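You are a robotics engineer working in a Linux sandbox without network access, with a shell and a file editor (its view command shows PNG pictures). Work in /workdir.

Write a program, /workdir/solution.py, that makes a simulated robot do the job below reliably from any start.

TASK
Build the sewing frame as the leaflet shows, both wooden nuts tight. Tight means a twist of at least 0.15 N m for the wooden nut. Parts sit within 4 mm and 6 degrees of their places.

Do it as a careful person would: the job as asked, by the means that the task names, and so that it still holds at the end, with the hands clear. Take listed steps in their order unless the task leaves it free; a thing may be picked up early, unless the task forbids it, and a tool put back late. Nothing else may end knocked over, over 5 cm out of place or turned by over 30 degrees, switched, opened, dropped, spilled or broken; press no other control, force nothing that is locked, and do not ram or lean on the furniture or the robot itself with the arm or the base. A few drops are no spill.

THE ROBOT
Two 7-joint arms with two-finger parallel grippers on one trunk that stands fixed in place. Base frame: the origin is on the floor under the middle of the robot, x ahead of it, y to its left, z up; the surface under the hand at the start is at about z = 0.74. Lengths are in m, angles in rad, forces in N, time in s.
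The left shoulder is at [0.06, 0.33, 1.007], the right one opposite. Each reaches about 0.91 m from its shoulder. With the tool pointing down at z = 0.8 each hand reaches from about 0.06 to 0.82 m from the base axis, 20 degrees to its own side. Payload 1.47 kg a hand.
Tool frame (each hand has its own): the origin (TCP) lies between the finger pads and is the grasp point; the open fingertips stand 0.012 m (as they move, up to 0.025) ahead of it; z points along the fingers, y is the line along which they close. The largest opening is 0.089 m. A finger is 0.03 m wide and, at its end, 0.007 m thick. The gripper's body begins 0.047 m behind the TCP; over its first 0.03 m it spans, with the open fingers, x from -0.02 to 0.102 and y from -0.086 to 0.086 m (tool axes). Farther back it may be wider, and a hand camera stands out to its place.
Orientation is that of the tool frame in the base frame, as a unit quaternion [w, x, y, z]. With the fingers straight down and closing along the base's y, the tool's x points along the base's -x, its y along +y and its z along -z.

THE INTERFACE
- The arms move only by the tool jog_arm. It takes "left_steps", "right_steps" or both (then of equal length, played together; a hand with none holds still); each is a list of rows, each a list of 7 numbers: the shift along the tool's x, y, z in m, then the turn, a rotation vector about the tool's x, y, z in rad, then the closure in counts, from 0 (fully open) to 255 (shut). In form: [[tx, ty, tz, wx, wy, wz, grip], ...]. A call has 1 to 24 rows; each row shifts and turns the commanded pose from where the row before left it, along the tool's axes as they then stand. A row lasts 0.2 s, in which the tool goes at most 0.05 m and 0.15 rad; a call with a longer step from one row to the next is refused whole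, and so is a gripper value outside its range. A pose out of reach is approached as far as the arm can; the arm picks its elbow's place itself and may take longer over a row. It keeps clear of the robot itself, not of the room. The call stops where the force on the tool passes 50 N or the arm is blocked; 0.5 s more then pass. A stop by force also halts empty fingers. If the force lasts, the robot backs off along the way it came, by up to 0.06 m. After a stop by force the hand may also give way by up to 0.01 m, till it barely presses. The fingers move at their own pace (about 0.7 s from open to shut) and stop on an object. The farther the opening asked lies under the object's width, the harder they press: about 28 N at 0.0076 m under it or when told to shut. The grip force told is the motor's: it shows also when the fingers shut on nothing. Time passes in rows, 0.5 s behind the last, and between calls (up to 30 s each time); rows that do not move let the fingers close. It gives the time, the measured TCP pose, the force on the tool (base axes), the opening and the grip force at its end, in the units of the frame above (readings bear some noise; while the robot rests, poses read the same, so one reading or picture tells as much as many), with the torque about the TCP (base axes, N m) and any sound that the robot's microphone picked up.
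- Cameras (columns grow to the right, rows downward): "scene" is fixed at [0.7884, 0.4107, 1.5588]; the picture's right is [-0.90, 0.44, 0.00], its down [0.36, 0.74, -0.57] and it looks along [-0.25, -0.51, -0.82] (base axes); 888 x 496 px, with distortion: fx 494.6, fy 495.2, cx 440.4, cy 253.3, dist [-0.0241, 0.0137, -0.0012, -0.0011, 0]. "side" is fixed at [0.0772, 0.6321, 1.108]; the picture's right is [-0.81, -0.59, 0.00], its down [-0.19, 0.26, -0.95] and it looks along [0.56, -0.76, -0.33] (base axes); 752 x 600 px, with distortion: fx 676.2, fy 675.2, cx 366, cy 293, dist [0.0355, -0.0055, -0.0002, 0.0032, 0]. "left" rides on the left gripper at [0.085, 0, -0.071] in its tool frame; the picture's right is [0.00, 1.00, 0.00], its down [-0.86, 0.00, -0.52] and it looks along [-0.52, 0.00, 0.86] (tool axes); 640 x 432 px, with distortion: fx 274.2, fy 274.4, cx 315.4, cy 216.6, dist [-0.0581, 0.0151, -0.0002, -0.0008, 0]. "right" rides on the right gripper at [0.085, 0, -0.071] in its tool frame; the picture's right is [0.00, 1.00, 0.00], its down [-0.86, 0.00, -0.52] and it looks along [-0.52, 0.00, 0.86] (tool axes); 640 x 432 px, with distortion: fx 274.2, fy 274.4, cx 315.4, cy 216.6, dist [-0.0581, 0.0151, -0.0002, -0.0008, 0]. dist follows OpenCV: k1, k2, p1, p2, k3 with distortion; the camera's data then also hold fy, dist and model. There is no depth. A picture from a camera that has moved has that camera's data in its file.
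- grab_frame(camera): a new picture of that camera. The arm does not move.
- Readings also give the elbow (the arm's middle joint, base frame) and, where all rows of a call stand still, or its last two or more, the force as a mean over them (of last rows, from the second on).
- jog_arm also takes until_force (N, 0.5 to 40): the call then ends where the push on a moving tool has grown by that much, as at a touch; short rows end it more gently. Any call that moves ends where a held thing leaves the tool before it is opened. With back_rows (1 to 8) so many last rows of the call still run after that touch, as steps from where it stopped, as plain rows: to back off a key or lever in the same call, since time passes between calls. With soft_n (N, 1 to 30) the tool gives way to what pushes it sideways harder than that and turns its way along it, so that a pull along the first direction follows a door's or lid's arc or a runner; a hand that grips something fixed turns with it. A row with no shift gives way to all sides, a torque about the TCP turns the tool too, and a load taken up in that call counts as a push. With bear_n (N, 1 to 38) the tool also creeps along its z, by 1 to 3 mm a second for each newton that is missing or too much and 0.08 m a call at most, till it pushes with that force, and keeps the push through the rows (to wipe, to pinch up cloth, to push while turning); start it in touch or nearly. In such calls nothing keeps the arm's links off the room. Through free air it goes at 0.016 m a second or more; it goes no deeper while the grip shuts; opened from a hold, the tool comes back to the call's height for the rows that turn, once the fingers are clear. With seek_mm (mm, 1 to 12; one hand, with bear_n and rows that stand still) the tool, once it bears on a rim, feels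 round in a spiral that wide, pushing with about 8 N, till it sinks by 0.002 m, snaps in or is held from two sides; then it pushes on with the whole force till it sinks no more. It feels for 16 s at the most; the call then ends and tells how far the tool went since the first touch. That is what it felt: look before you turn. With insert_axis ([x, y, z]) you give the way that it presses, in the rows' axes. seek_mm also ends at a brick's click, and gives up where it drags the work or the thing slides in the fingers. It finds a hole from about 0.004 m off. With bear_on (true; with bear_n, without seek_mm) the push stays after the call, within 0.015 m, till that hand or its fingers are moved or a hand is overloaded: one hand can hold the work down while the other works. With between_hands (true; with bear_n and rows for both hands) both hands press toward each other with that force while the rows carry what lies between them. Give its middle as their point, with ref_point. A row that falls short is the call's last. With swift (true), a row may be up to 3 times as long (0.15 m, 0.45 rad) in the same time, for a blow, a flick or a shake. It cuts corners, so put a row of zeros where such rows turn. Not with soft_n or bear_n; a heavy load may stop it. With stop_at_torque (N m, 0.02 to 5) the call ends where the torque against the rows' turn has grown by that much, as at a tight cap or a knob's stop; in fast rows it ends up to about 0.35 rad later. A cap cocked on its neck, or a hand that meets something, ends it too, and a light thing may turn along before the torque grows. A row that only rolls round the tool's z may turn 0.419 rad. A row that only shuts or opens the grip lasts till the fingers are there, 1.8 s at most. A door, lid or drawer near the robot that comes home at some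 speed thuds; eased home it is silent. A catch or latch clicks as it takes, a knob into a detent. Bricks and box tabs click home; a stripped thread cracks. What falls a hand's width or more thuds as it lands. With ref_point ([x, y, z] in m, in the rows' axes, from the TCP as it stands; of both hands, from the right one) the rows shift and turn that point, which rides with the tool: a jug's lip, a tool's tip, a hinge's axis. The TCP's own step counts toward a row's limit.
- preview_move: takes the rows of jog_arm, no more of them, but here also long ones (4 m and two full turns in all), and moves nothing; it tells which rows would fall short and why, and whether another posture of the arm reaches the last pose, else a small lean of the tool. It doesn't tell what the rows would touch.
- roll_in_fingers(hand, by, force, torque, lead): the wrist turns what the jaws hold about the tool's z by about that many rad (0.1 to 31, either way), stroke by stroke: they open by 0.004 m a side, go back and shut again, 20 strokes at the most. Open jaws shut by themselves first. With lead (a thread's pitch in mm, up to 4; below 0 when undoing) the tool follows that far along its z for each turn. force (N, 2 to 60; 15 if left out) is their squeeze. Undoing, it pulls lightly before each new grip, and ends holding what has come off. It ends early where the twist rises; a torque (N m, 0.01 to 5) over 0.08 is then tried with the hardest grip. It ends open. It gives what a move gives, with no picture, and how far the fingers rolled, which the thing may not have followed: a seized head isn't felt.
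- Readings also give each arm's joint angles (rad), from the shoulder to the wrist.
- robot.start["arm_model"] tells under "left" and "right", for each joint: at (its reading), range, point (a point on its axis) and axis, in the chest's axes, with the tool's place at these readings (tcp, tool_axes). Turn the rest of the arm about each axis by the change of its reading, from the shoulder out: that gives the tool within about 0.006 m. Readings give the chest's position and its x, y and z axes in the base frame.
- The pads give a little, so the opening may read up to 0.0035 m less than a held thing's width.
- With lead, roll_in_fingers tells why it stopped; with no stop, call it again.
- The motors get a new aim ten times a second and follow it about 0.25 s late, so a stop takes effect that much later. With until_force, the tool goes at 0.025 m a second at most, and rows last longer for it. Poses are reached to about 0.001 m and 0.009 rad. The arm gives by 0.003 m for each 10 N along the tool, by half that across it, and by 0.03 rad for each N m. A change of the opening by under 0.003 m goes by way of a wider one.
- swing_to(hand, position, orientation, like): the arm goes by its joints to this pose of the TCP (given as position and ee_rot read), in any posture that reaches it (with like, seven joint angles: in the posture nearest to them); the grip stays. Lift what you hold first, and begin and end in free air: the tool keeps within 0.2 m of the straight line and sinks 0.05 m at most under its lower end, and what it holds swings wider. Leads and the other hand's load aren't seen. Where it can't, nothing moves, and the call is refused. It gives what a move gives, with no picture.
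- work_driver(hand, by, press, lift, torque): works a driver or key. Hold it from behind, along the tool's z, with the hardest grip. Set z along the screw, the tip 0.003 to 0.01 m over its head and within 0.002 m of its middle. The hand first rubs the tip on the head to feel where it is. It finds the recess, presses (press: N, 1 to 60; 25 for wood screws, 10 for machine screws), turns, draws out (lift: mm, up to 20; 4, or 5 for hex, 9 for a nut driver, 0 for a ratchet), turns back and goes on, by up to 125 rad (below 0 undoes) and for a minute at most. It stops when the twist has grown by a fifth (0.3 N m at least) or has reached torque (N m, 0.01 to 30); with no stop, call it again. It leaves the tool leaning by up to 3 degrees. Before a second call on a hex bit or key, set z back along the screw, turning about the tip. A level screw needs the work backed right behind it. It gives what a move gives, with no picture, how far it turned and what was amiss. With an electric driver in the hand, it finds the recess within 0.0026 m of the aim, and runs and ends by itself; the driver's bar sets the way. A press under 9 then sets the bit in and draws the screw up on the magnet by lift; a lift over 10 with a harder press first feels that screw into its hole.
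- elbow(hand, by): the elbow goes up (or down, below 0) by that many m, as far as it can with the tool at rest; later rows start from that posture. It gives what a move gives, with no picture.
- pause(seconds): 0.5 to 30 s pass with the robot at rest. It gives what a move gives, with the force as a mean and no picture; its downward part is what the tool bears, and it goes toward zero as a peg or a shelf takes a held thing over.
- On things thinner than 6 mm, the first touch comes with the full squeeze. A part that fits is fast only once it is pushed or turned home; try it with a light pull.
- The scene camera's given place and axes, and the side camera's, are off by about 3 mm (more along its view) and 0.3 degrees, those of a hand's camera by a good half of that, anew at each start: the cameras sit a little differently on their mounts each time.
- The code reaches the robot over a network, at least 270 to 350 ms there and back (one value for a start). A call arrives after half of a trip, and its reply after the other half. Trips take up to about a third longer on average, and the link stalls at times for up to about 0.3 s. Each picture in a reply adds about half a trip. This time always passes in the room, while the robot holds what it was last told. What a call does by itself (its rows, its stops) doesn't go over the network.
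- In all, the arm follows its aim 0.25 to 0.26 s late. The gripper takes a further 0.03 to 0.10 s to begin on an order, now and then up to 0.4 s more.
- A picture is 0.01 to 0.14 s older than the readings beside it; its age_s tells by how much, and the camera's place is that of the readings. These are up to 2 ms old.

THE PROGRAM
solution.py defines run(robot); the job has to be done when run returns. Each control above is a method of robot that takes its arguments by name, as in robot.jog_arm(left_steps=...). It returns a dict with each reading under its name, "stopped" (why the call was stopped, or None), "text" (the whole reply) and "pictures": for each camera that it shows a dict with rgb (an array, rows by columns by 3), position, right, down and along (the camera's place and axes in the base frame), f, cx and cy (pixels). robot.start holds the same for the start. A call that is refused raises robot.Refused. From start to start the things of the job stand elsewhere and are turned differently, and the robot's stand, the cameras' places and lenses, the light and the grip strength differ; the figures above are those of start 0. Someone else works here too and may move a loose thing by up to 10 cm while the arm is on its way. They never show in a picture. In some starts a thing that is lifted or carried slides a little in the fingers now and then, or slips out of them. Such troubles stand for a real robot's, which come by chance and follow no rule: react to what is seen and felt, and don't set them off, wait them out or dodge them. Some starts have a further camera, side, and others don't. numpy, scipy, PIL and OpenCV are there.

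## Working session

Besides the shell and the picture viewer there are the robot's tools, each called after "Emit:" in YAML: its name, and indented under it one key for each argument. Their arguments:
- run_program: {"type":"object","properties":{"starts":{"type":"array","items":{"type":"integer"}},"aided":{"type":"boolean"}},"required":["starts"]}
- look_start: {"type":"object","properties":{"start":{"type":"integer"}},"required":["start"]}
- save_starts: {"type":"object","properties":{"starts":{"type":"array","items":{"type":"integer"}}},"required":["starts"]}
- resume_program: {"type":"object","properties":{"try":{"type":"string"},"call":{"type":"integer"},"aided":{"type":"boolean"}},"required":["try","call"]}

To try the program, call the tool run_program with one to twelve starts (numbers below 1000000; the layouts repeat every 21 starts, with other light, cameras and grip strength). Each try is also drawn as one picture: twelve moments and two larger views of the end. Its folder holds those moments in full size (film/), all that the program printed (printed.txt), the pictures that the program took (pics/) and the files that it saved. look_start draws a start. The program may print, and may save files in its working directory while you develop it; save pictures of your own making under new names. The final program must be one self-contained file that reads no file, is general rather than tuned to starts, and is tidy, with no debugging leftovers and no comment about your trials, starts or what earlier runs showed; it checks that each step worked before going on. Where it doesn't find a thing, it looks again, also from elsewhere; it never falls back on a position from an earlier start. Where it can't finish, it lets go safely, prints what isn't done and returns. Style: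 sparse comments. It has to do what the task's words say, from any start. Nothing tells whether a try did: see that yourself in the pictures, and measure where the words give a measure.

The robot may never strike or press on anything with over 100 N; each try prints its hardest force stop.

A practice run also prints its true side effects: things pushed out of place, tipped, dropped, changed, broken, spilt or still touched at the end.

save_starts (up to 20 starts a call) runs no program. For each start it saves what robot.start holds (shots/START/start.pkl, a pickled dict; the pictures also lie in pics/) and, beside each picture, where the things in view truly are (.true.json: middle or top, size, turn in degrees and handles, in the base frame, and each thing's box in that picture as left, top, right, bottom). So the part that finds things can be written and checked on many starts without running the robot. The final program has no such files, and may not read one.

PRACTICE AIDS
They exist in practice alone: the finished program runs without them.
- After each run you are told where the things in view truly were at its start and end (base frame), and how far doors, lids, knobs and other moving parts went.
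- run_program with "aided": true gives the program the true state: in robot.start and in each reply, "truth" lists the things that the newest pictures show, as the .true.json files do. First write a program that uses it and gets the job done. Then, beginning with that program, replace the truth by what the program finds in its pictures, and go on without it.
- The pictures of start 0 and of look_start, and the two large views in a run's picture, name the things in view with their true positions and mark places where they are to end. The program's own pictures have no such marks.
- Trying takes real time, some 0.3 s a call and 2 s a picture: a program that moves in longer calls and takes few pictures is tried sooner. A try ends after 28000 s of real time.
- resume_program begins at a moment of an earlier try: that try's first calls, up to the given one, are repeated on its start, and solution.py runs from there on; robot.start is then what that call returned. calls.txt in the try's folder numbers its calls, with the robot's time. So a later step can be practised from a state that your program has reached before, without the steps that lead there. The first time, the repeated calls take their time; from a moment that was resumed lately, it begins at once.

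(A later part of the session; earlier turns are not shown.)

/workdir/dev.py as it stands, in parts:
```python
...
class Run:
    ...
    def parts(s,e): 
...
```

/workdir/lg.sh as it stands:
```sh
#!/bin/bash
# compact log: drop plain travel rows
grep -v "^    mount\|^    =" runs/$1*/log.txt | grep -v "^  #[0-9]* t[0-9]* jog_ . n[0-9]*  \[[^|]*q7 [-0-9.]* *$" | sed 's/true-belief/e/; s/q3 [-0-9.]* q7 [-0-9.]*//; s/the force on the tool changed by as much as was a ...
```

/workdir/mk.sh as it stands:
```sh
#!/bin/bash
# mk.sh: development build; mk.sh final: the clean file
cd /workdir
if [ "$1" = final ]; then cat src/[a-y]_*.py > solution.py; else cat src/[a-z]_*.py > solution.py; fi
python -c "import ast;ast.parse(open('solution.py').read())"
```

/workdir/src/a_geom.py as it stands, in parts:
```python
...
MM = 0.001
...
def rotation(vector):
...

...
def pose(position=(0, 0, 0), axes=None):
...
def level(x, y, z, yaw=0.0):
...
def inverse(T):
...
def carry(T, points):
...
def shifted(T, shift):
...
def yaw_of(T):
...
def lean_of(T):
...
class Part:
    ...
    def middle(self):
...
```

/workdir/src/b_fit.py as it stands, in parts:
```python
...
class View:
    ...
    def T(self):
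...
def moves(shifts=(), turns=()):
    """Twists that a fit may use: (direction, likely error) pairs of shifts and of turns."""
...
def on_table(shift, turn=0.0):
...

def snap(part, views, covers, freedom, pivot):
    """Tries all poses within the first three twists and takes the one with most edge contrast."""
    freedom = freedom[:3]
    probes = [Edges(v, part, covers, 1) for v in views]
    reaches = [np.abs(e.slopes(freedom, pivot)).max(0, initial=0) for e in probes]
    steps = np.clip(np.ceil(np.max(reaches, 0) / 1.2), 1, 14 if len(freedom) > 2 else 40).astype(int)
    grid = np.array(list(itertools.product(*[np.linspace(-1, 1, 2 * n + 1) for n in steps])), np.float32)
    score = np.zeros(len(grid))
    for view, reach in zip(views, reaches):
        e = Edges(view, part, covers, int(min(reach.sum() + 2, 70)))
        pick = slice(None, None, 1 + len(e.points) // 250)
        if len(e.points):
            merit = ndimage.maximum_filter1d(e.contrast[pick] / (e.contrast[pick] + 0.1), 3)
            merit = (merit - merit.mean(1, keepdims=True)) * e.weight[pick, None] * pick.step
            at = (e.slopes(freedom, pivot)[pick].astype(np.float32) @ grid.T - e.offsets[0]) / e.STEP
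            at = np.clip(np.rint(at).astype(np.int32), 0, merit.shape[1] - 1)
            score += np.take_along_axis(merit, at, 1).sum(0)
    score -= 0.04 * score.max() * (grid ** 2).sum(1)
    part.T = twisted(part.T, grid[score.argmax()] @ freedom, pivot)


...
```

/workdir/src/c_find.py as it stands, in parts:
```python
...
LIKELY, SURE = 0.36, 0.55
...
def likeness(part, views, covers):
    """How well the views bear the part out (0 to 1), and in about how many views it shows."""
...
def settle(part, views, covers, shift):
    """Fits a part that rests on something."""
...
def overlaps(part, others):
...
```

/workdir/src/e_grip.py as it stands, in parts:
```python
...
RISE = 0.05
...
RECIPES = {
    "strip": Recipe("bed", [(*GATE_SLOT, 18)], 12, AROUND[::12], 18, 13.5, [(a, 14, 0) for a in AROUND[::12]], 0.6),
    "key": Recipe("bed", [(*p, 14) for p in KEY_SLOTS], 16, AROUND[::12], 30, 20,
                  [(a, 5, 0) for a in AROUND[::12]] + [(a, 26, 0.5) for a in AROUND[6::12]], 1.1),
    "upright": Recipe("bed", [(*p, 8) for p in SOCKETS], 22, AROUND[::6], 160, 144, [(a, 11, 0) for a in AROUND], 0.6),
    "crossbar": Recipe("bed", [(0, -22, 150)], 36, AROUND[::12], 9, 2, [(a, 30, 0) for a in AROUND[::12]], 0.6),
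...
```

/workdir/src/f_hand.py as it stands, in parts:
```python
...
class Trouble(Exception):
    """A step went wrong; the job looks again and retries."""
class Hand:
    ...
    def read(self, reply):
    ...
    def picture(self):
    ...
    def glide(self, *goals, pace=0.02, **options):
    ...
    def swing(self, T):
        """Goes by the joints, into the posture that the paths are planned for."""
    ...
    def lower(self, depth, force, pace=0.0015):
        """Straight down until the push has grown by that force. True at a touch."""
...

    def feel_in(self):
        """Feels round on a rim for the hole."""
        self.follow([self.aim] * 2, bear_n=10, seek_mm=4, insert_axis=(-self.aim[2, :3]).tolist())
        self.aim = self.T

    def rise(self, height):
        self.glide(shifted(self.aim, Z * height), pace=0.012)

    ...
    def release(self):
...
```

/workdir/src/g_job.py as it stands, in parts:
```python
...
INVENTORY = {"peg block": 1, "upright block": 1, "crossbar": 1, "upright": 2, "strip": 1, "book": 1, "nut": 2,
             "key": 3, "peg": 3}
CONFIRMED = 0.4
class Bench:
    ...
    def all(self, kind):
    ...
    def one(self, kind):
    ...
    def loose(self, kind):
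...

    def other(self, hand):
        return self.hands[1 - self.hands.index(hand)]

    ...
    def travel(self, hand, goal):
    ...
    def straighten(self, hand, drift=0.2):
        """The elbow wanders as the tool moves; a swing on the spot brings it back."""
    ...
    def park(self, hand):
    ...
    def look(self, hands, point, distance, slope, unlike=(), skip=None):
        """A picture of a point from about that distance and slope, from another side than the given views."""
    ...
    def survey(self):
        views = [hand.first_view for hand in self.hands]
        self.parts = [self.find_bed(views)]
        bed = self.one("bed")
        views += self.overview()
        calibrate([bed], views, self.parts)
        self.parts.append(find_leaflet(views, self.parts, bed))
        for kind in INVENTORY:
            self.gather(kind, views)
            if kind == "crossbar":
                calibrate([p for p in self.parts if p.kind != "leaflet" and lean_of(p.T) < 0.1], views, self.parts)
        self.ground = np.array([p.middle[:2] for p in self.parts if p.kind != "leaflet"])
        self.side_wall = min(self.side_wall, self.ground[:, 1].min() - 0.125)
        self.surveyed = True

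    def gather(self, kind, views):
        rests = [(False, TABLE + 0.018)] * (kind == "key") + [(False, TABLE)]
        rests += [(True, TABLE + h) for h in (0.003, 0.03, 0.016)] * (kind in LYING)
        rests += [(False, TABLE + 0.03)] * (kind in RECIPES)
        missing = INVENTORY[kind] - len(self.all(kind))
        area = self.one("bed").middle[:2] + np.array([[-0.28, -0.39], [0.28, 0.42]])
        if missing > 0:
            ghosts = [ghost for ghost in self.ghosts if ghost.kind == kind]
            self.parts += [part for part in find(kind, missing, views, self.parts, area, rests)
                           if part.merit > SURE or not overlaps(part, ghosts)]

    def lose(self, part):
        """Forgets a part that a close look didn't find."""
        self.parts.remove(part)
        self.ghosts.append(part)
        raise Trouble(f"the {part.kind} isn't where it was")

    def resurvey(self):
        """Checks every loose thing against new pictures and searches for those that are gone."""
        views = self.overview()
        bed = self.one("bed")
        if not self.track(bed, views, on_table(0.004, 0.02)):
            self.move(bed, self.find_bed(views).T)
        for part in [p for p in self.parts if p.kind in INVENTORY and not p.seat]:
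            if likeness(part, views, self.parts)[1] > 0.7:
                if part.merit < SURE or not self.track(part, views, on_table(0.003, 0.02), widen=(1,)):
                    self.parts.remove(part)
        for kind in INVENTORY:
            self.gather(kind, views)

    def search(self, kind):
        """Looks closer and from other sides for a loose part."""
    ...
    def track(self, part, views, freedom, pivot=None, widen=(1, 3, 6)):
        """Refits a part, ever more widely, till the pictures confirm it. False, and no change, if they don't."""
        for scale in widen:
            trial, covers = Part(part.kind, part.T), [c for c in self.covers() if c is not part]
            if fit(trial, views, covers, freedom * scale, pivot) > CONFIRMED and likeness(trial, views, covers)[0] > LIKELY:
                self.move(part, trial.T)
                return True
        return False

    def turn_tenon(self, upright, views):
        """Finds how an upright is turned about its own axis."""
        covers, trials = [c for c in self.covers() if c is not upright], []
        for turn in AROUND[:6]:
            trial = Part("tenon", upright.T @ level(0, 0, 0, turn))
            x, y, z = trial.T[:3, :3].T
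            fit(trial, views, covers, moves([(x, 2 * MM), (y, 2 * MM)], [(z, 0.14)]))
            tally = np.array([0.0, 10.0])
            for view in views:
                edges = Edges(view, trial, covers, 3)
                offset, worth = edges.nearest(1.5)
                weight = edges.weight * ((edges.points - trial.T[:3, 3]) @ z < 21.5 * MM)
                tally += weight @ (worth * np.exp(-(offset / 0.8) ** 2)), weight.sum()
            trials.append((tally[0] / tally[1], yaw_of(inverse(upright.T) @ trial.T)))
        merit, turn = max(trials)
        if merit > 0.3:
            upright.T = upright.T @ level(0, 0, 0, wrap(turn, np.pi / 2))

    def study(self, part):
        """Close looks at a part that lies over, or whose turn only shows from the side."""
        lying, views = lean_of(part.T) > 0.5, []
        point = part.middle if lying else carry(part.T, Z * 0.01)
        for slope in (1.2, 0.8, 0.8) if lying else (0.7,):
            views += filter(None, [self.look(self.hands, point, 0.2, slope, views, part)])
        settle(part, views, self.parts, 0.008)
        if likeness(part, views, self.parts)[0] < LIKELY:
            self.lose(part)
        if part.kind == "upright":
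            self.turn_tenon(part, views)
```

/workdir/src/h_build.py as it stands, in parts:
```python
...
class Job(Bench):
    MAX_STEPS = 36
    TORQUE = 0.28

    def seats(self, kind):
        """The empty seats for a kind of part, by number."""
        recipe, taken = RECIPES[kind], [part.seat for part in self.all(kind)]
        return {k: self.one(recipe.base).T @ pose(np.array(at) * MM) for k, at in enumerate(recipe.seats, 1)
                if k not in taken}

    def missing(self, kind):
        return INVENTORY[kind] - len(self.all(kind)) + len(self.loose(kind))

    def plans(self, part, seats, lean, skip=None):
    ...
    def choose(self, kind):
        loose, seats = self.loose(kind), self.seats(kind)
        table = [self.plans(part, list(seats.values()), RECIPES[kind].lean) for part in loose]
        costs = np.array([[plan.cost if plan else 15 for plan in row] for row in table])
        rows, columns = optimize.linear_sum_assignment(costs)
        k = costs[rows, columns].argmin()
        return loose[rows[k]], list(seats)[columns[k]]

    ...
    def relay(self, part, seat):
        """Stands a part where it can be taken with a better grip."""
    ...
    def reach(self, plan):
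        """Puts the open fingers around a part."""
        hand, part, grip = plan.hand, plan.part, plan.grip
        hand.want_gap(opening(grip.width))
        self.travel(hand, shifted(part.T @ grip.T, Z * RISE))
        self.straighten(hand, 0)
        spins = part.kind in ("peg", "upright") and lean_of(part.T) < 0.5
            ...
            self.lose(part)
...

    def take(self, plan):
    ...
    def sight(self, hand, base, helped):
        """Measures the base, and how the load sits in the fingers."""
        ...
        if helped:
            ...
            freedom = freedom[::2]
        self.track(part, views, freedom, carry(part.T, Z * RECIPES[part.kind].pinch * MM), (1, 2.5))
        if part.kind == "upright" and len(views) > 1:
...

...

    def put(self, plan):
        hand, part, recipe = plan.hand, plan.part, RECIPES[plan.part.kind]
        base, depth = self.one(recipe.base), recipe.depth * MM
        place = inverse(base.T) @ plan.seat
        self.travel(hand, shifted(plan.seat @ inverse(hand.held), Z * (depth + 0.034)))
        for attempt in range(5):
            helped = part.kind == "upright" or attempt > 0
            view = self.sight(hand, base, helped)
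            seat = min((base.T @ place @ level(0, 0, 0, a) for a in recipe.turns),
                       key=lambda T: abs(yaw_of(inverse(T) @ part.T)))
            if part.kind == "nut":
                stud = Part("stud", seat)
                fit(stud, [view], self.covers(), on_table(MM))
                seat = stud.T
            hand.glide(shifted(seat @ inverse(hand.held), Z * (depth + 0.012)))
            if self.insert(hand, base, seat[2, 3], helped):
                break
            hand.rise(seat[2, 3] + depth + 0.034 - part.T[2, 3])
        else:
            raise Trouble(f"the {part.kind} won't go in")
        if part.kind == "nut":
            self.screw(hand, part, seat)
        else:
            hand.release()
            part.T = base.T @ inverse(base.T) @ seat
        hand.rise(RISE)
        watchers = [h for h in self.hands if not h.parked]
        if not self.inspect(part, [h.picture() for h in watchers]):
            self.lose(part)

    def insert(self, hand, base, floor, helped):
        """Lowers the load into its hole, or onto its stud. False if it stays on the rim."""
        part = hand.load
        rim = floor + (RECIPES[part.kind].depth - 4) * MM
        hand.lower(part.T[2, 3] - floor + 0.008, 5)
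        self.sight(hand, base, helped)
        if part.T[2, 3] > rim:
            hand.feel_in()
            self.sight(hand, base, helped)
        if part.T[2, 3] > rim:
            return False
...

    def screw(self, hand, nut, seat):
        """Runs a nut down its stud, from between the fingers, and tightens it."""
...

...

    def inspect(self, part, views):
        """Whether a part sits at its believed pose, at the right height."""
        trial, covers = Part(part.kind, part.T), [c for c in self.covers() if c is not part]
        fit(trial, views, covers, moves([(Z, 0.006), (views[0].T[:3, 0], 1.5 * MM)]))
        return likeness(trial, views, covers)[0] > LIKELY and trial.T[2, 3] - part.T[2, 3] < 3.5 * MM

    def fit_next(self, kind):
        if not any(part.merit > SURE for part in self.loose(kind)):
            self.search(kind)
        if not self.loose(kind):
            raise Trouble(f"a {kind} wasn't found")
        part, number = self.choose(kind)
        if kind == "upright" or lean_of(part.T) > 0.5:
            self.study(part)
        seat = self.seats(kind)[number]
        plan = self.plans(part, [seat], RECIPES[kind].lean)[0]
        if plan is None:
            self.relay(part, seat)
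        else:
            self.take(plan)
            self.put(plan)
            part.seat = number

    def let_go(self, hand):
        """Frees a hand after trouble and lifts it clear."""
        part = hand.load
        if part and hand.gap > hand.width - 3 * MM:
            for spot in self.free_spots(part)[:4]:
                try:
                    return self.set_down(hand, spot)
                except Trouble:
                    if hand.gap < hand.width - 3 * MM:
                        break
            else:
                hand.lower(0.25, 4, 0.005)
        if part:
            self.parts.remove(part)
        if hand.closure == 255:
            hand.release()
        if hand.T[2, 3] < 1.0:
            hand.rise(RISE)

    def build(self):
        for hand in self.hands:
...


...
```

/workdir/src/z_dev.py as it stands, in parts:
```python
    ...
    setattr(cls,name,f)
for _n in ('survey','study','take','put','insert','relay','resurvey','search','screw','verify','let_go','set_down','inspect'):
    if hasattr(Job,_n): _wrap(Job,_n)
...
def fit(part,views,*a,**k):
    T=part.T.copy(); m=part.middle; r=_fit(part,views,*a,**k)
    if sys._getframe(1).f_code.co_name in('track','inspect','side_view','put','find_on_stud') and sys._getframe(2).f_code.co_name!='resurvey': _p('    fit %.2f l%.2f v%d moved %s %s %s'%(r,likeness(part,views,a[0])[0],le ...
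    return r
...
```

```bash
cd /workdir; ls runs | tail -20; for r in 009 010_start16 012_start16 012_start13; do echo == $r; ./lg.sh $r 150 | grep -A14 "^> put" | grep "^> put\|until_force\|^< put\|seek" | sed "s/{'until_force'://; s/jog_ //; s/stopped in row//; s/(left hand)//; s/(right hand)//" | cut -c1-120 | head -24; done
```

```text
007_start53
007_start54
007_start55
007_start56
007_start57
007_start58
007_start59
007_start60
007_start61
007_start62
008_start0
009_start16
010_start16
010_start2
011_start16
012_start13
012_start16
013_start13
014_start14
014_start7
== 009
> put strip[418.7 -72.6 802.0] right cost 0.5 lean 0 w 14
  #31 t76 r n9  8} [559.3 -4.6 806.5] F[-0.4, 0.2, 0.4] M[-0.05, 0.02, 0.0] w14.0   5 : touch
  #32 t79 r n9  15} [559.6 -4.4 806.8] F[-0.7, -0.5, 0.5] M[0.01, 0.03, 0.02] w14.0   9 : touch
< put strip e [-1.6 -1.1 -11.0] yaw 0.0 tilt 0/0.0 
  #39 t91 r n2  6} [522.2 -237.7 804.7] F[0.4, 0.5, 0.6] M[-0.01, 0.02, -0.01] w40.1  
> put key[521.5 -236.4 826.7] right cost 2.3 lean 0 w 26
  #45 t101 r n11  8} [593.1 -59.5 801.1] F[-0.1, 0.2, 0.2] M[-0.02, 0.02, 0.02] w26.4   11 : touch
  #46 t104 r n9  15} [593.3 -59.5 800.9] F[-3.7, -1.7, 14.1] M[0.0, 0.15, -0.05] w26.4  
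< put key e [0.4 -0.6 0.1] yaw 0.3 tilt 0/0.3 
  #53 t115 r n2  6} [478.7 -237.1 804.9] F[0.1, -0.5, 0.3] M[0.03, 0.01, 0.02] w39.9  
> put key[479.4 -236.2 827.3] right cost 2.5 lean 0 w 26
  #59 t126 r n11  8} [592.5 50.4 800.7] F[1.0, 0.9, -0.1] M[0.0, -0.03, -0.03] w25.8   11 : touch
  #60 t129 r n9  15} [592.5 50.6 800.6] F[-3.3, -1.3, 10.8] M[-0.12, 0.13, -0.02] w25.8  
< put key e [0.5 -0.6 0.3] yaw -0.1 tilt 0/0.1 
  #67 t141 r n2  6} [435.3 -234.4 804.5] F[-1.0, 0.6, 0.1] M[-0.01, 0.0, -0.02] w18.9  
> put key[435.6 -235.9 826.7] right cost 2.6 lean 0 w 5
  #73 t152 r n11  8} [593.7 -3.6 800.5] F[-0.6, -0.4, -0.8] M[-0.03, -0.01, -0.01] w4.8   10 : touch
  #74 t155 r n9  15} [593.9 -3.5 800.4] F[-4.5, -5.1, 12.0] M[-0.2, 0.16, 0.05] w4.8  
< put key e [0.1 -0.5 0.3] yaw 0.4 tilt 0/0.1 
> put upright[707.0 266.5 877.5] left cost 0.5 lean 0 w 11
  #91 t192 l n12  8} [579.1 109.4 936.9] F[-0.7, 0.1, -0.2] M[0.01, -0.01, -0.01] w11.3   6 : touch
  #92 t195 l n9  15} [580.5 109.0 935.6] F[-0.8, 0.7, 7.8] M[0.08, 0.18, -0.07] w11.3  
< put upright e [-2.1 1.2 -20.2] yaw 0.1 tilt 0/0.3 
> put upright[629.2 249.3 876.9] left cost 0.7 lean 10 w 11
== 010_start16
> put strip[417.6 -72.7 800.8] right cost 0.5 lean 0 w 14
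  #25 t67 r n9  8} [559.3 -4.8 807.2] F[0.4, -0.2, -0.1] M[0.04, 0.0, 0.0] w13.8   5 : touch
  #26 t70 r n2 {'bear_n': 15, 'seek_mm': 5, 'insert_axis': [0.00143239963949942, -0.004237182173826497, 0.99998999720922
< put strip e [0.1 0.3 0.6] yaw -0.1 tilt 0/0.5 
  #33 t82 r n2  6} [522.8 -236.3 803.1] F[0.5, 0.5, 0.1] M[-0.01, 0.02, 0.02] w40.0  
> put key[522.9 -238.3 828.5] right cost 2.0 lean 0 w 26
  #39 t92 r n10  8} [593.9 -60.2 799.2] F[0.0, -0.2, 0.6] M[0.02, -0.02, -0.02] w25.8   10 : touch
< put key e [0.1 0.3 0.3] yaw 0.4 tilt 0/0.3 
  #46 t103 r n2  6} [435.3 -236.1 803.2] F[0.1, 0.8, -0.4] M[0.01, 0.04, 0.02] w39.8  
> put key[434.1 -236.5 826.4] right cost 2.2 lean 0 w 26
  #52 t116 r n10  8} [592.8 50.0 799.5] F[-0.5, 0.3, 0.4] M[0.02, 0.02, 0.01] w25.9   10 : touch
< put key e [0.6 0.0 -0.1] yaw 0.1 tilt 0/0.1 
  #59 t127 r n2  6} [478.9 -235.9 802.7] F[-0.3, -0.7, -0.3] M[-0.04, 0.05, -0.03] w19.0  
> put key[479.2 -236.0 827.5] right cost 2.0 lean 0 w 5
  #65 t138 r n10  8} [593.2 -4.5 798.4] F[-0.3, 0.4, 0.8] M[-0.02, -0.02, -0.04] w4.8   10 : touch
< put key e [-0.3 -0.5 0.3] yaw 0.2 tilt 0/0.2 
> put upright[628.6 249.0 877.9] left cost 0.3 lean 0 w 11
  #81 t171 l n12  8} [581.0 109.3 915.8] F[0.0, 0.8, 0.4] M[0.03, -0.07, -0.05] w11.6   12 : touch
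< put upright e [-1.7 0.7 0.1] yaw 2.3 tilt 0/0.1 
> put upright[707.1 265.6 878.3] left cost 0.7 lean 10 w 11
  #96 t200 l n12  8} [581.0 -118.8 939.3] F[-0.1, 0.0, -0.1] M[-0.02, -0.06, -0.03] w11.6   6 : touch
  #97 t208 l n2 {'bear_n': 15, 'seek_mm': 5, 'insert_axis': [-0.1797569878493925, 0.0019140957047852417, 0.9837091854592
< put upright e [0.7 -0.1 0.4] yaw 2.4 tilt 0/0.1 
  #105 t225 r n2  6} [486.3 -42.9 768.4] F[-0.1, -0.1, -0.9] M[-0.01, 0.01, 0.03] w43.7  
== 012_start16
> put upright[707.9 265.1 875.6] left cost 0.5 lean 0 w 11
  #31 t90 l n9  7} [579.1 108.9 919.2] F[0.1, -0.8, 0.5] M[0.05, -0.04, 0.03] w11.5   9 : touch
  #33 t94 l n5  12} [579.4 109.2 919.2] F[-0.8, -0.4, 1.0] M[0.0, 0.01, 0.04] w11.5   5 : touch
> put upright[629.2 249.0 877.7] left cost 0.7 lean 10 w 11
  #51 t135 l n9  7} [581.8 -119.1 920.6] F[0.8, -0.6, -0.5] M[-0.15, -0.05, -0.02] w11.6   9 : touch
  #53 t138 l n5  12} [582.2 -119.6 920.5] F[-1.2, 0.4, 9.7] M[0.02, 0.16, -0.04] w11.6  
> put crossbar[484.7 -38.8 798.2] left cost 1.5 lean 10 w 30
  #67 t166 l n13  7} [583.2 -0.5 919.7] F[-0.9, -0.7, 0.2] M[0.04, 0.07, -0.02] w30.0   13 : touch
  #69 t168 l n4  12} [583.5 -0.4 919.7] F[-2.6, 0.2, 9.6] M[0.09, 0.2, 0.01] w30.0  
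> put nut[431.7 151.7 797.7] right cost 1.9 lean 0 w 40
  #83 t198 r n9  4} [581.9 -119.6 942.2] F[-0.1, -0.2, 1.0] M[0.04, -0.03, 0.0] w39.7   7 : touch
> put nut[500.5 185.2 795.9] left cost 2.6 lean 0 w 40
  #108 t407 l n9  4} [579.4 109.3 941.9] F[0.3, 0.8, 0.3] M[-0.03, -0.03, 0.02] w39.6   6 : touch
> put peg[731.8 -60.8 810.7] right cost 0.7 lean 10 w 16
  #134 t611 r n10  7} [578.8 -7.8 938.0] F[-0.9, 0.3, 0.5] M[-0.03, 0.03, 0.02] w15.8   10 : touch
> put peg[729.3 -157.7 812.6] right cost 1.3 lean 10 w 16
  #149 t640 r n10  7} [582.1 46.6 937.3] F[-0.6, -1.5, 1.2] M[0.02, -0.01, 0.03] w16.2   10 : touch
> put peg[722.6 45.6 812.1] left cost 1.5 lean 10 w 16
  #165 t674 l n10  7} [584.0 -57.4 938.0] F[0.0, 0.4, 1.0] M[0.02, 0.01, 0.05] w15.6   10 : touch
== 012_start13
> put upright[437.6 33.9 878.0] right cost 0.4 lean 0 w 11
  #35 t100 r n9  7} [580.4 -151.9 939.6] F[0.1, -0.3, -0.8] M[0.02, -0.03, 0.0] w11.2   4 : touch
> put upright[727.5 103.3 878.2] left cost 0.6 lean 10 w 11
  #63 t154 l n9  7} [582.8 74.4 919.1] F[0.7, -0.4, 0.2] M[0.0, -0.08, -0.02] w11.5   9 : touch
  #65 t156 l n5  12} [582.3 74.5 919.0] F[0.0, 0.1, -0.2] M[0.05, -0.05, -0.02] w11.5   5 : touch
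> put crossbar[494.8 -55.0 799.3] left cost 2.9 lean 10 w 30
> put crossbar[502.5 -57.9 799.9] left cost 3.5 lean 10 w 30
  #101 t238 l n13  7} [584.9 -35.5 918.4] F[0.0, 0.0, 0.2] M[-0.09, 0.03, -0.03] w30.0   13 : touch
  #103 t240 l n5  12} [584.4 -35.4 918.3] F[-1.8, -0.2, 8.4] M[-0.09, 0.14, 0.01] w30.0  
> put nut[484.2 166.9 796.1] right cost 1.9 lean 0 w 40
> put nut[482.3 166.2 797.9] right cost 1.9 lean 0 w 40
  #140 t324 r n9  4} [581.5 -153.9 944.0] F[-0.3, 0.7, 0.2] M[0.02, -0.07, -0.03] w38.0  stops so far: 1 |  6 (right
> put nut[445.8 308.3 796.7] left cost 1.9 lean 0 w 40
  #165 t531 l n9  4} [582.6 74.1 947.8] F[0.0, 0.8, 0.2] M[0.0, -0.02, -0.02] w38.1  stops so far: 1 |  6 (left hand
> put nut[475.6 97.9 797.4] left cost 2.2 lean 0 w 40
  #204 t771 l n9  4} [585.4 76.4 948.6] F[-0.2, 0.6, 0.5] M[0.0, -0.05, 0.02] w37.9  stops so far: 1 |  7 (left hand
> put peg[795.1 -309.4 814.4] right cost 1.0 lean 10 w 16
  #229 t978 r n11  7} [578.5 -38.6 934.5] F[-0.4, -2.6, 2.1] M[-0.1, 0.02, -0.01] w15.8  stops so far: 1 |  10 (righ
> put peg[719.3 -128.2 812.8] right cost 1.4 lean 0 w 16
  #244 t1005 r n10  7} [582.5 -93.9 935.0] F[-0.1, -0.2, -0.3] M[0.03, 0.01, 0.0] w15.5  stops so far: 1 |  10 (righ
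> put peg[719.6 -38.1 812.7] right cost 1.8 lean 10 w 16
  #259 t1031 r n10  7} [585.6 15.7 939.5] F[-0.6, -2.6, 1.3] M[-0.08, 0.02, -0.03] w15.4  stops so far: 1 |  9 (righ
```

```bash
cd /workdir
python - <<'E'
import re
p='src/f_hand.py'; s=open(p).read()
a=s.index('    def feel_in(self):'); b=s.index('    def rise(self')
s=s[:a]+s[b:]
open(p,'w').write(s)

p='src/g_job.py'; s=open(p).read()
s=s.replace('''    def other(self, hand):''','''    def seats(self, kind):
        """The empty seats for a kind of part, by number."""
        recipe, taken = RECIPES[kind], [part.seat for part in self.all(kind)]
        return {k: base.T @ pose(np.array(at) * MM) for k, at in enumerate(recipe.seats, 1)
                for base in self.all(recipe.base) if k not in taken and (base.seat or base.kind == "bed")}

    def other(self, hand):''')
s=s.replace('''        missing = INVENTORY[kind] - len(self.all(kind))
        area =''','''        if self.surveyed and kind in RECIPES:
            self.gather_in_seats(kind, views)
        missing = INVENTORY[kind] - len(self.all(kind))
        area =''')
s=s.replace('''    def lose(self, part):''','''    def gather_in_seats(self, kind, views):
        """Finds parts that are in an empty seat, or part of the way in."""
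        half = RECIPES[kind].depth / 2 * MM
        for seat in self.seats(kind).values():
            part = Part(kind, shifted(seat, Z * half))
            if len(self.all(kind)) < INVENTORY[kind] and not overlaps(part, self.all(kind)):
                fit(part, views, self.parts, askew(part, half + 2 * MM))
                part.merit = likeness(part, views, self.parts)[0]
                if part.merit > SURE:
                    self.parts.append(part)

    def lose(self, part):''')
s=s.replace('''        for part in [p for p in self.parts if p.kind in INVENTORY and not p.seat]:
            if likeness(part, views, self.parts)[1] > 0.7:
                if part.merit < SURE or not self.track(part, views, on_table(0.003, 0.02), widen=(1,)):
                    self.parts.remove(part)
''','''        for part in [p for p in self.parts if p.kind in INVENTORY]:
            merit, shown = likeness(part, views, self.parts)
            if part.seat:
                if shown > 1 and merit < LIKELY and not self.inspect(part, views):
                    self.parts.remove(part)
            elif shown > 0.7:
                if part.merit < SURE or not self.track(part, views, on_table(0.003, 0.02), widen=(1,)):
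                    self.parts.remove(part)
''')
s=s.replace('"""Checks every loose thing against','"""Checks every thing against')
s=s.replace('''            if fit(trial, views, covers, freedom * scale, pivot) > CONFIRMED and likeness(trial, views, covers)[0] > LIKELY:
''','''            support = fit(trial, views, covers, freedom * scale, pivot)
            if support > CONFIRMED + 0.05 * (scale - 1) and likeness(trial, views, covers)[0] > LIKELY:
''')
s=s.replace('''    def turn_tenon(self''','''    def inspect(self, part, views):
        """Whether a part sits at its believed pose, at the right height."""
        trial, covers = Part(part.kind, part.T), [c for c in self.covers() if c is not part]
        fit(trial, views, covers, moves([(Z, 0.006), (views[0].T[:3, 0], 2 * MM)]))
        return likeness(trial, views, covers)[0] > LIKELY and trial.T[2, 3] - part.T[2, 3] < 3 * MM

    def turn_tenon(self''')
a=s.index('    def study(self, part):')
s=s[:a]+'''    def study(self, part, odd):
        """Close looks at a part in an odd pose, or at one whose turn only shows from the side."""
        views, point = [], part.middle if odd else carry(part.T, Z * 0.01)
        for slope in (1.2, 0.7, 0.7) if odd else (0.7,):
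            views += filter(None, [self.look(self.hands, point, 0.2, slope, views, part)])
        settle(part, views, self.parts, 0.008)
        if odd and lean_of(part.T) < 0.5:
            fit(part, views, self.parts, askew(part, 0.006))
        if likeness(part, views, self.parts)[0] < LIKELY:
            self.lose(part)
        if part.kind == "upright":
            self.turn_tenon(part, views)
'''
open(p,'w').write(s)

p='src/b_fit.py'; s=open(p).read()
s=s.replace('''def snap(part''','''def askew(part, lift):
    x, y = part.T[:3, :2].T
    return np.vstack([moves([(Z, lift)], [(y, 0.1), (x, 0.06)]), on_table(1.5 * MM, 0.01)])


def snap(part''')
open(p,'w').write(s)

p='src/h_build.py'; s=open(p).read()
a=s.index('    def seats(self'); b=s.index('    def missing(')
s=s[:a]+s[b:]
s=s.replace('''    MAX_STEPS = 36
    TORQUE = 0.28
''','''    PATIENCE = 8
    TORQUE = 0.28
    THREAD = 0.010
    TAPS = [0.7 * MM * np.sqrt(k) * rotation(Z * 2.4 * k)[:, 0] for k in range(8)]
''')
s=s.replace('self.straighten(hand, 0)','self.straighten(hand, 0.03)')
s=s.replace('* MM), (1, 2.5))','* MM), (1, 3))')
a=s.index('    def put(self'); b=s.index('    def screw(')
s=s[:a]+'''    def put(self, plan):
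        """Carries the load into its seat and returns that seat as last measured."""
        hand, part, recipe = plan.hand, plan.part, RECIPES[plan.part.kind]
        base, depth = self.one(recipe.base), recipe.depth * MM
        place = inverse(base.T) @ plan.seat
        self.travel(hand, shifted(plan.seat @ inverse(hand.held), Z * (depth + 0.034)))
        for attempt in range(4):
            helped = part.kind == "upright" or attempt > 0
            view = self.sight(hand, base, helped)
            seat = min((base.T @ place @ level(0, 0, 0, a) for a in recipe.turns),
                       key=lambda T: abs(yaw_of(inverse(T) @ part.T)))
            floor = seat[2, 3] + 3 * MM
            if part.kind == "nut":
                stud = Part("stud", seat)
                fit(stud, [view], self.covers(), on_table(MM))
                seat, floor = stud.T, floor + self.THREAD
            hand.glide(shifted(seat @ inverse(hand.held), Z * (depth + 0.012)))
            if self.insert(hand, floor):
                self.sight(hand, None, helped)
                if part.T[2, 3] < floor + MM:
                    return seat
            hand.rise(seat[2, 3] + depth + 0.034 - part.T[2, 3])
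        raise Trouble(f"the {part.kind} won't go in")

    def insert(self, hand, floor):
        """Lowers the load, tapping around on the rim till it goes down below the floor."""
        part, centre = hand.load, hand.aim
        for k, spot in enumerate(self.TAPS):
            if k:
                hand.glide(shifted(hand.aim, Z * 0.003), shifted(centre, spot + Z * (hand.aim[2, 3] + 0.004 - centre[2, 3])))
            hand.lower(part.T[2, 3] - floor + 0.011, 5)
            if part.T[2, 3] < floor:
                return True
        return False

    def leave(self, hand, part):
        """Lifts the open hand off a seated part and checks that the part stayed there."""
        hand.rise(RISE)
        if not self.inspect(part, [h.picture() for h in self.hands if not h.parked]):
            self.parts.remove(part)
            raise Trouble(f"the {part.kind} isn't seated")

'''+s[b:]
a=s.index('    def inspect(self'); b=s.index('    def let_go(')
s=s[:a]+'''    def fit_next(self, kind):
        if not any(part.merit > SURE for part in self.loose(kind)):
            self.search(kind)
        if not self.loose(kind):
            raise Trouble(f"a {kind} wasn't found")
        part, number = self.choose(kind)
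        seat = self.seats(kind)[number]
        started = self.started(part, seat)
        odd = started or lean_of(part.T) > 0.03
        if odd or kind == "upright":
            self.study(part, odd)
        if started and kind != "nut" and part.middle[2] < carry(seat, part.shape.middle)[2] + 2.5 * MM:
            part.seat = number
            return
        plan = self.plans(part, [seat], RECIPES[kind].lean)[0]
        if plan is None:
            return self.relay(part, seat)
        if started and kind == "nut" and part.T[2, 3] < seat[2, 3] + self.THREAD + 3 * MM:
            self.reach(plan)
        else:
            self.take(plan)
            seat = self.put(plan)
        if kind == "nut":
            self.screw(plan.hand, part, seat)
        else:
            plan.hand.release()
            part.T = seat
        self.leave(plan.hand, part)
        part.seat = number

    @staticmethod
    def started(part, seat):
        """Whether a part is in this seat, or part of the way in."""
        away = part.T[:3, 3] - seat[:3, 3]
        return np.linalg.norm(away[:2]) < 0.006 and abs(away[2]) < RECIPES[part.kind].depth * MM + 0.005

'''+s[b:]
s=s.replace('''        loose, seats = self.loose(kind), self.seats(kind)
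''','''        loose, seats = self.loose(kind), self.seats(kind)
        for part, number in itertools.product(loose, seats):
            if self.started(part, seats[number]):
                return part, number
''')
a=s.index('    def build(self')
s=s[:a]+'''    def recover(self):
        for hand in sorted(self.hands, key=lambda hand: hand.load is not None):
            try:
                self.let_go(hand)
            except Trouble:
                hand.load = None

    def next_kind(self):
        return next((kind for kind in RECIPES if self.missing(kind)), None)

    def build(self):
        troubles, stale = 0, False
        for _ in range(12 + 4 * self.PATIENCE):
            try:
                if not self.surveyed:
                    self.survey()
                elif stale or not self.next_kind():
                    self.resurvey()
                stale = False
                if not self.next_kind():
                    return
                self.fit_next(self.next_kind())
            except Trouble as trouble:
                print(f"Trouble: {trouble}.")
                troubles, stale = troubles + 1, True
                self.recover()
                if troubles > self.PATIENCE:
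                    return

    def finish(self):
        for hand in self.hands:
            try:
                self.park(hand)
            except Trouble:
                print(f"The {hand.name} hand stays where it is.")
        left = [f"{self.missing(kind)} x {kind}" for kind in RECIPES if self.missing(kind)]
        print("Not fitted: " + ", ".join(left) if left else "The sewing frame is built.")


def run(robot):
    job = Job(robot)
    job.build()
    job.finish()
'''
open(p,'w').write(s)

p='src/g_job.py'; s=open(p).read()
s=s.replace('''        views = [hand.first_view for hand in self.hands]
''','''        views = [hand.first_view for hand in self.hands]
        for hand in self.hands:
            hand.swing(shifted(hand.home, Z * 0.015))
''')
open(p,'w').write(s)

p='src/z_dev.py'; s=open(p).read()
s=s.replace("'set_down','inspect')","'set_down','inspect','leave')").replace("!='resurvey'","not in('resurvey',)")
open(p,'w').write(s)
E
./mk.sh; grep -n "def \|class " src/h_build.py | wc -l
```

```text
24
```

Emit:
run_program:
  starts: [7,14]
  aided: true

```text
start 7: the program ran to its end; ended at 106 s after 34 calls; force stops 0; side effects: none; picture: runs/015_start7/film.png
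truly, at the start (base frame, m): frame bed middle [0.635, -0.078, 0.755], turned -91.0 degrees; upright middle [0.744, 0.066, 0.828], turned -136.0 degrees; upright middle [0.684, 0.219, 0.828], turned -142.0 degrees; crossbar middle [0.495, -0.124, 0.748], turned -90.0 degrees; gate strip middle [0.421, 0.005, 0.751], turned -99.0 degrees; sewing key middle [0.461, -0.307, 0.777], turned -89.0 degrees; cord peg middle [0.539, -0.044, 0.763], turned 96.0 degrees; sewing key middle [0.505, -0.306, 0.777], turned -89.0 degrees; cord peg middle [0.729, -0.197, 0.763], turned -112.0 degrees; sewing key middle [0.549, -0.305, 0.777], turned -89.0 degrees; cord peg middle [0.491, -0.364, 0.763], turned 163.0 degrees; wooden nut middle [0.437, 0.146, 0.747], turned -97.0 degrees; wooden nut middle [0.512, 0.059, 0.747], turned -83.0 degrees; peg block middle [0.571, -0.305, 0.757], turned -89.0 degrees; upright block middle [0.645, 0.135, 0.755], turned -90.0 degrees; miniature book middle [0.585, 0.265, 0.749], turned -87.0 degrees
truly, at the end (base frame, m): frame bed middle [0.635, -0.078, 0.755], turned -91.0 degrees; upright middle [0.744, 0.066, 0.828], turned -136.0 degrees; upright middle [0.684, 0.219, 0.828], turned -142.0 degrees; crossbar middle [0.495, -0.124, 0.748], turned -90.0 degrees; gate strip middle [0.421, 0.005, 0.751], turned -99.0 degrees; sewing key middle [0.461, -0.307, 0.777], turned -89.0 degrees; cord peg middle [0.539, -0.044, 0.763], turned 96.0 degrees; sewing key middle [0.505, -0.306, 0.777], turned -89.0 degrees; cord peg middle [0.729, -0.197, 0.763], turned -112.0 degrees; sewing key middle [0.549, -0.305, 0.777], turned -89.0 degrees; cord peg middle [0.491, -0.364, 0.763], turned 163.0 degrees; wooden nut middle [0.437, 0.146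, 0.747], turned -97.0 degrees; wooden nut middle [0.512, 0.059, 0.747], turned -83.0 degrees; upright block middle [0.645, 0.135, 0.755], turned -90.0 degrees; miniature book middle [0.585, 0.265, 0.749], turned -87.0 degrees; peg block middle [0.571, -0.305, 0.757], turned -89.0 degrees
truly, parts that move: brown mailer right front ear turns from 90 (shut) to 0 (open) degrees: -0 at the start, -0 to -0 on the way, -0 at the end; brown mailer right inner wall turns from 90 (shut) to 0 (open) degrees: -0 at the start, -0 to -0 on the way, -0 at the end; brown mailer right wall top turns from 90 (shut) to 0 (open) degrees: -0 at the start, -0 to -0 on the way, -0 at the end
ivot)
  File "solution.py", line 1578, in fit
    if sys._getframe(1).f_code.co_name in('track','inspect','side_view','put','find_on_stud') and sys._getframe(2).f_code.co_namenot in('resurvey',): _p('    fit %.2f l%.2f v%d moved %s %s %s'%(r,likeness(part,views,a[0])[0],len(views),_mm(part.middle-m),np.degrees(rotvec(part.T[:3,:3]@T[:3,:3].T)).round(1),_vs(part))); _snap('fit')
                                                                                                  ^^^^^^^^^^^^^^^^^^^^^^^^^^^^^^^^^^
AttributeError: 'code' object has no attribute 'co_namenot'. Did you mean: 'co_name'?

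VERDICT BAD worst 316.9 [('strip', 189, 0), ('key', 293, 0), ('key', 240, 0), ('key', 188, 0), ('upright', 132, 0), ('upright', 291, 0), ('crossbar', 196, 0), ('nut', 197, 0), ('nut', 317, 0), ('peg', 160, 0), ('peg', 162, 0), ('peg', 181, 0)]

start 14: the program ran to its end; ended at 67 s after 25 calls; force stops 0; side effects: none; picture: runs/015_start14/film.png
truly, at the start (base frame, m): frame bed middle [0.655, -0.011, 0.755], turned -90.0 degrees; upright middle [0.784, 0.049, 0.828], turned -159.0 degrees; upright middle [0.796, 0.12, 0.828], turned 28.0 degrees; crossbar middle [0.532, 0.031, 0.748], turned 89.0 degrees; gate strip middle [0.476, -0.043, 0.751], turned -85.0 degrees; sewing key middle [0.525, -0.24, 0.777], turned -90.0 degrees; cord peg middle [0.495, -0.161, 0.763], turned 37.0 degrees; sewing key middle [0.569, -0.24, 0.777], turned -90.0 degrees; cord peg middle [0.666, -0.302, 0.763], turned 94.0 degrees; sewing key middle [0.613, -0.24, 0.777], turned -90.0 degrees; cord peg middle [0.596, -0.307, 0.763], turned -111.0 degrees; wooden nut middle [0.512, 0.272, 0.747], turned -115.0 degrees; wooden nut middle [0.476, 0.087, 0.747], turned 0.0 degrees; miniature book middle [0.635, 0.315, 0.749], turned -87.0 degrees; upright block middle [0.695, 0.185, 0.755], turned -90.0 degrees; brown mailer right inner wall middle [0.585, 0.419, 0.741], turned to -0.0 degrees (shut 90.0, open 0.0)
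truly, at the end (base frame, m): frame bed middle [0.655, -0.011, 0.755], turned -90.0 degrees; upright middle [0.784, 0.049, 0.828], turned -159.0 degrees; upright middle [0.796, 0.12, 0.828], turned 28.0 degrees; crossbar middle [0.532, 0.031, 0.748], turned 89.0 degrees; gate strip middle [0.476, -0.043, 0.751], turned -85.0 degrees; sewing key middle [0.525, -0.24, 0.777], turned -90.0 degrees; cord peg middle [0.495, -0.161, 0.763], turned 37.0 degrees; sewing key middle [0.569, -0.24, 0.777], turned -90.0 degrees; cord peg middle [0.666, -0.302, 0.763], turned 94.0 degrees; sewing key middle [0.613, -0.24, 0.777], turned -90.0 degrees; cord peg middle [0.596, -0.307, 0.763], turned -111.0 degrees; wooden nut middle [0.512, 0.272, 0.747], turned -115.0 degrees; wooden nut middle [0.476, 0.087, 0.747], turned 0.0 degrees; peg block middle [0.635, -0.24, 0.757], turned -90.0 degrees; upright block middle [0.695, 0.185, 0.755], turned -90.0 degrees; miniature book middle [0.635, 0.315, 0.749], turned -87.0 degrees
truly, parts that move: brown mailer right inner wall turns from 90 (shut) to 0 (open) degrees: -0 at the start, -0 to -0 on the way, -0 at the end; brown mailer right front ear turns from 90 (shut) to 0 (open) degrees: -0 at the start, -0 to -0 on the way, -0 at the end
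ivot)
  File "solution.py", line 1578, in fit
    if sys._getframe(1).f_code.co_name in('track','inspect','side_view','put','find_on_stud') and sys._getframe(2).f_code.co_namenot in('resurvey',): _p('    fit %.2f l%.2f v%d moved %s %s %s'%(r,likeness(part,views,a[0])[0],len(views),_mm(part.middle-m),np.degrees(rotvec(part.T[:3,:3]@T[:3,:3].T)).round(1),_vs(part))); _snap('fit')
                                                                                                  ^^^^^^^^^^^^^^^^^^^^^^^^^^^^^^^^^^
AttributeError: 'code' object has no attribute 'co_namenot'. Did you mean: 'co_name'?

VERDICT BAD worst 312.2 [('strip', 139, 0), ('key', 286, 0), ('key', 231, 0), ('key', 177, 0), ('upright', 161, 0), ('upright', 231, 0), ('crossbar', 186, 0), ('nut', 229, 0), ('nut', 312, 0), ('peg', 284, 0), ('peg', 247, 0), ('peg', 218, 0)]
```

```bash
cd /workdir; sed -i "s/co_namenot in('resurvey',)/co_name!='resurvey'/" src/z_dev.py; ./mk.sh; python -m pyflakes solution.py 2>/dev/null | head
```

```text
(no output)
```

Emit:
run_program:
  starts: [7,14]
  aided: true

```text
start 7: the program ran to its end; ended at 2155 s after 748 calls; force stops 4, the hardest at 61 N; side effects: peg block on the floor; cord peg on the floor; upright block was pushed out of place; picture: runs/016_start7/film.png
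truly, at the start (base frame, m): frame bed middle [0.635, -0.078, 0.755], turned -91.0 degrees; upright middle [0.744, 0.066, 0.828], turned -136.0 degrees; upright middle [0.684, 0.219, 0.828], turned -142.0 degrees; crossbar middle [0.495, -0.124, 0.748], turned -90.0 degrees; gate strip middle [0.421, 0.005, 0.751], turned -99.0 degrees; sewing key middle [0.461, -0.307, 0.777], turned -89.0 degrees; cord peg middle [0.539, -0.044, 0.763], turned 96.0 degrees; sewing key middle [0.505, -0.306, 0.777], turned -89.0 degrees; cord peg middle [0.729, -0.197, 0.763], turned -112.0 degrees; sewing key middle [0.549, -0.305, 0.777], turned -89.0 degrees; cord peg middle [0.491, -0.364, 0.763], turned 163.0 degrees; wooden nut middle [0.437, 0.146, 0.747], turned -97.0 degrees; wooden nut middle [0.512, 0.059, 0.747], turned -83.0 degrees; peg block middle [0.571, -0.305, 0.757], turned -89.0 degrees; upright block middle [0.645, 0.135, 0.755], turned -90.0 degrees; miniature book middle [0.585, 0.265, 0.749], turned -87.0 degrees
truly, at the end (base frame, m): frame bed middle [0.652, -0.329, 0.754], turned -77.0 degrees; upright middle [0.657, -0.447, 0.833], turned -167.0 degrees; upright middle [0.603, -0.223, 0.836], turned -166.0 degrees; crossbar middle [0.63, -0.336, 0.897], turned -77.0 degrees; gate strip middle [0.608, -0.339, 0.768], turned -77.0 degrees; sewing key middle [0.629, -0.278, 0.772], turned -76.0 degrees; cord peg middle [0.426, -0.055, 0.748], turned 96.0 degrees; sewing key middle [0.642, -0.331, 0.772], turned 103.0 degrees; cord peg middle [0.774, -0.202, 0.763], turned -72.0 degrees; sewing key middle [0.655, -0.384, 0.771], turned -77.0 degrees; cord peg middle [0.322, -0.518, 0.008], turned 119.0 degrees; wooden nut middle [0.603, -0.224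, 0.913], turned -108.0 degrees; wooden nut middle [0.439, 0.055, 0.747], turned -133.0 degrees; brown mailer right front ear middle [0.456, 0.443, 0.741], turned to -0.0 degrees (shut 90.0, open 0.0); brown mailer right inner wall middle [0.535, 0.369, 0.741], turned to -0.0 degrees (shut 90.0, open 0.0); brown mailer right outer wall middle [0.535, 0.432, 0.741], turned to -0.0 degrees (shut 90.0, open 0.0)
truly, parts that move: brown mailer right front ear turns from 90 (shut) to 0 (open) degrees: -0 at the start, -0 to -0 on the way, -0 at the end; brown mailer right inner wall turns from 90 (shut) to 0 (open) degrees: -0 at the start, -0 to -0 on the way, -0 at the end; brown mailer right wall top turns from 90 (shut) to 0 (open) degrees: -0 at the start, -0 to -0 on the way, -0 at the end; cover of the sketches book turns from 0 (shut) to 178 (open) degrees: -0 at the start, -0 to -0 on the way, -0 at the end; cover of the day book book turns from 0 (shut) to 178 (open) degrees: -0 at the start, -0 to -0 on the way, -0 at the end; brown mailer right lid wing turns from 90 (shut) to 0 (open) degrees: 0 at the start, 0 to 0 on the way, 0 at the end; brown mailer right outer wall turns from 90 (shut) to 0 (open) degrees: -0 at the start, -0 to -0 on the way, -0 at the end
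Trouble: the key won't go in.
Trouble: the nut isn't seated.
Trouble: a upright wasn't found.
Trouble: a key wasn't found.
Trouble: the bed wasn't found.
Trouble: a strip wasn't found.
Trouble: the bed wasn't found.
Trouble: the bed wasn't found.
Trouble: the bed wasn't found.
Not fitted: 1 x strip, 3 x key, 2 x upright, 1 x crossbar, 2 x nut, 3 x peg
VERDICT BAD worst 266.8 [('nut', 228, 1), ('peg', 224, 180), ('peg', 240, 180), ('peg', 267, 180)]

start 14: the program ran to its end; ended at 971 s after 434 calls; force stops 0; side effects: none; picture: runs/016_start14/film.png
truly, at the start (base frame, m): frame bed middle [0.655, -0.011, 0.755], turned -90.0 degrees; upright middle [0.784, 0.049, 0.828], turned -159.0 degrees; upright middle [0.796, 0.12, 0.828], turned 28.0 degrees; crossbar middle [0.532, 0.031, 0.748], turned 89.0 degrees; gate strip middle [0.476, -0.043, 0.751], turned -85.0 degrees; sewing key middle [0.525, -0.24, 0.777], turned -90.0 degrees; cord peg middle [0.495, -0.161, 0.763], turned 37.0 degrees; sewing key middle [0.569, -0.24, 0.777], turned -90.0 degrees; cord peg middle [0.666, -0.302, 0.763], turned 94.0 degrees; sewing key middle [0.613, -0.24, 0.777], turned -90.0 degrees; cord peg middle [0.596, -0.307, 0.763], turned -111.0 degrees; wooden nut middle [0.512, 0.272, 0.747], turned -115.0 degrees; wooden nut middle [0.476, 0.087, 0.747], turned 0.0 degrees; miniature book middle [0.635, 0.315, 0.749], turned -87.0 degrees; upright block middle [0.695, 0.185, 0.755], turned -90.0 degrees; brown mailer right inner wall middle [0.585, 0.419, 0.741], turned to -0.0 degrees (shut 90.0, open 0.0)
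truly, at the end (base frame, m): frame bed middle [0.651, -0.021, 0.755], turned -88.0 degrees; upright middle [0.746, -0.068, 0.755], turned -9.0 degrees; upright middle [0.626, 0.093, 0.836], turned 3.0 degrees; crossbar middle [0.532, 0.031, 0.748], turned 89.0 degrees; gate strip middle [0.606, -0.022, 0.769], turned -88.0 degrees; sewing key middle [0.641, -0.021, 0.773], turned -88.0 degrees; cord peg middle [0.495, -0.161, 0.763], turned 37.0 degrees; sewing key middle [0.642, -0.076, 0.773], turned -88.0 degrees; cord peg middle [0.666, -0.302, 0.763], turned 94.0 degrees; sewing key middle [0.639, 0.034, 0.773], turned 91.0 degrees; cord peg middle [0.596, -0.307, 0.763], turned -111.0 degrees; wooden nut middle [0.512, 0.272, 0.747], turned -115.0 degrees; wooden nut middle [0.476, 0.087, 0.747], turned 0.0 degrees; endpaper sheet middle [0.06, -0.615, 1.06]; brown mailer right front ear middle [0.506, 0.492, 0.741], turned to -0.0 degrees (shut 90.0, open 0.0)
truly, parts that move: brown mailer right inner wall turns from 90 (shut) to 0 (open) degrees: -0 at the start, -0 to -0 on the way, -0 at the end; brown mailer right front ear turns from 90 (shut) to 0 (open) degrees: -0 at the start, -0 to -0 on the way, -0 at the end; cover of the sketches book turns from 0 (shut) to 178 (open) degrees: -0 at the start, -0 to -0 on the way, -0 at the end; cover of the day book book turns from 0 (shut) to 178 (open) degrees: -0 at the start, -0 to -0 on the way, -0 at the end
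Trouble: the key won't go in.
Trouble: the upright slipped out.
Trouble: no hand can take the upright.
Trouble: no hand can take the upright.
Trouble: no hand can take the upright.
Trouble: no hand can take the upright.
Trouble: no hand can take the upright.
Trouble: no hand can take the upright.
Trouble: no hand can take the upright.
Not fitted: 1 x upright, 1 x crossbar, 2 x nut, 3 x peg
VERDICT BAD worst 319.2 [('upright', 156, 89), ('crossbar', 186, 0), ('nut', 224, 0), ('nut', 319, 0), ('peg', 274, 0), ('peg', 239, 0), ('peg', 212, 0)]
```

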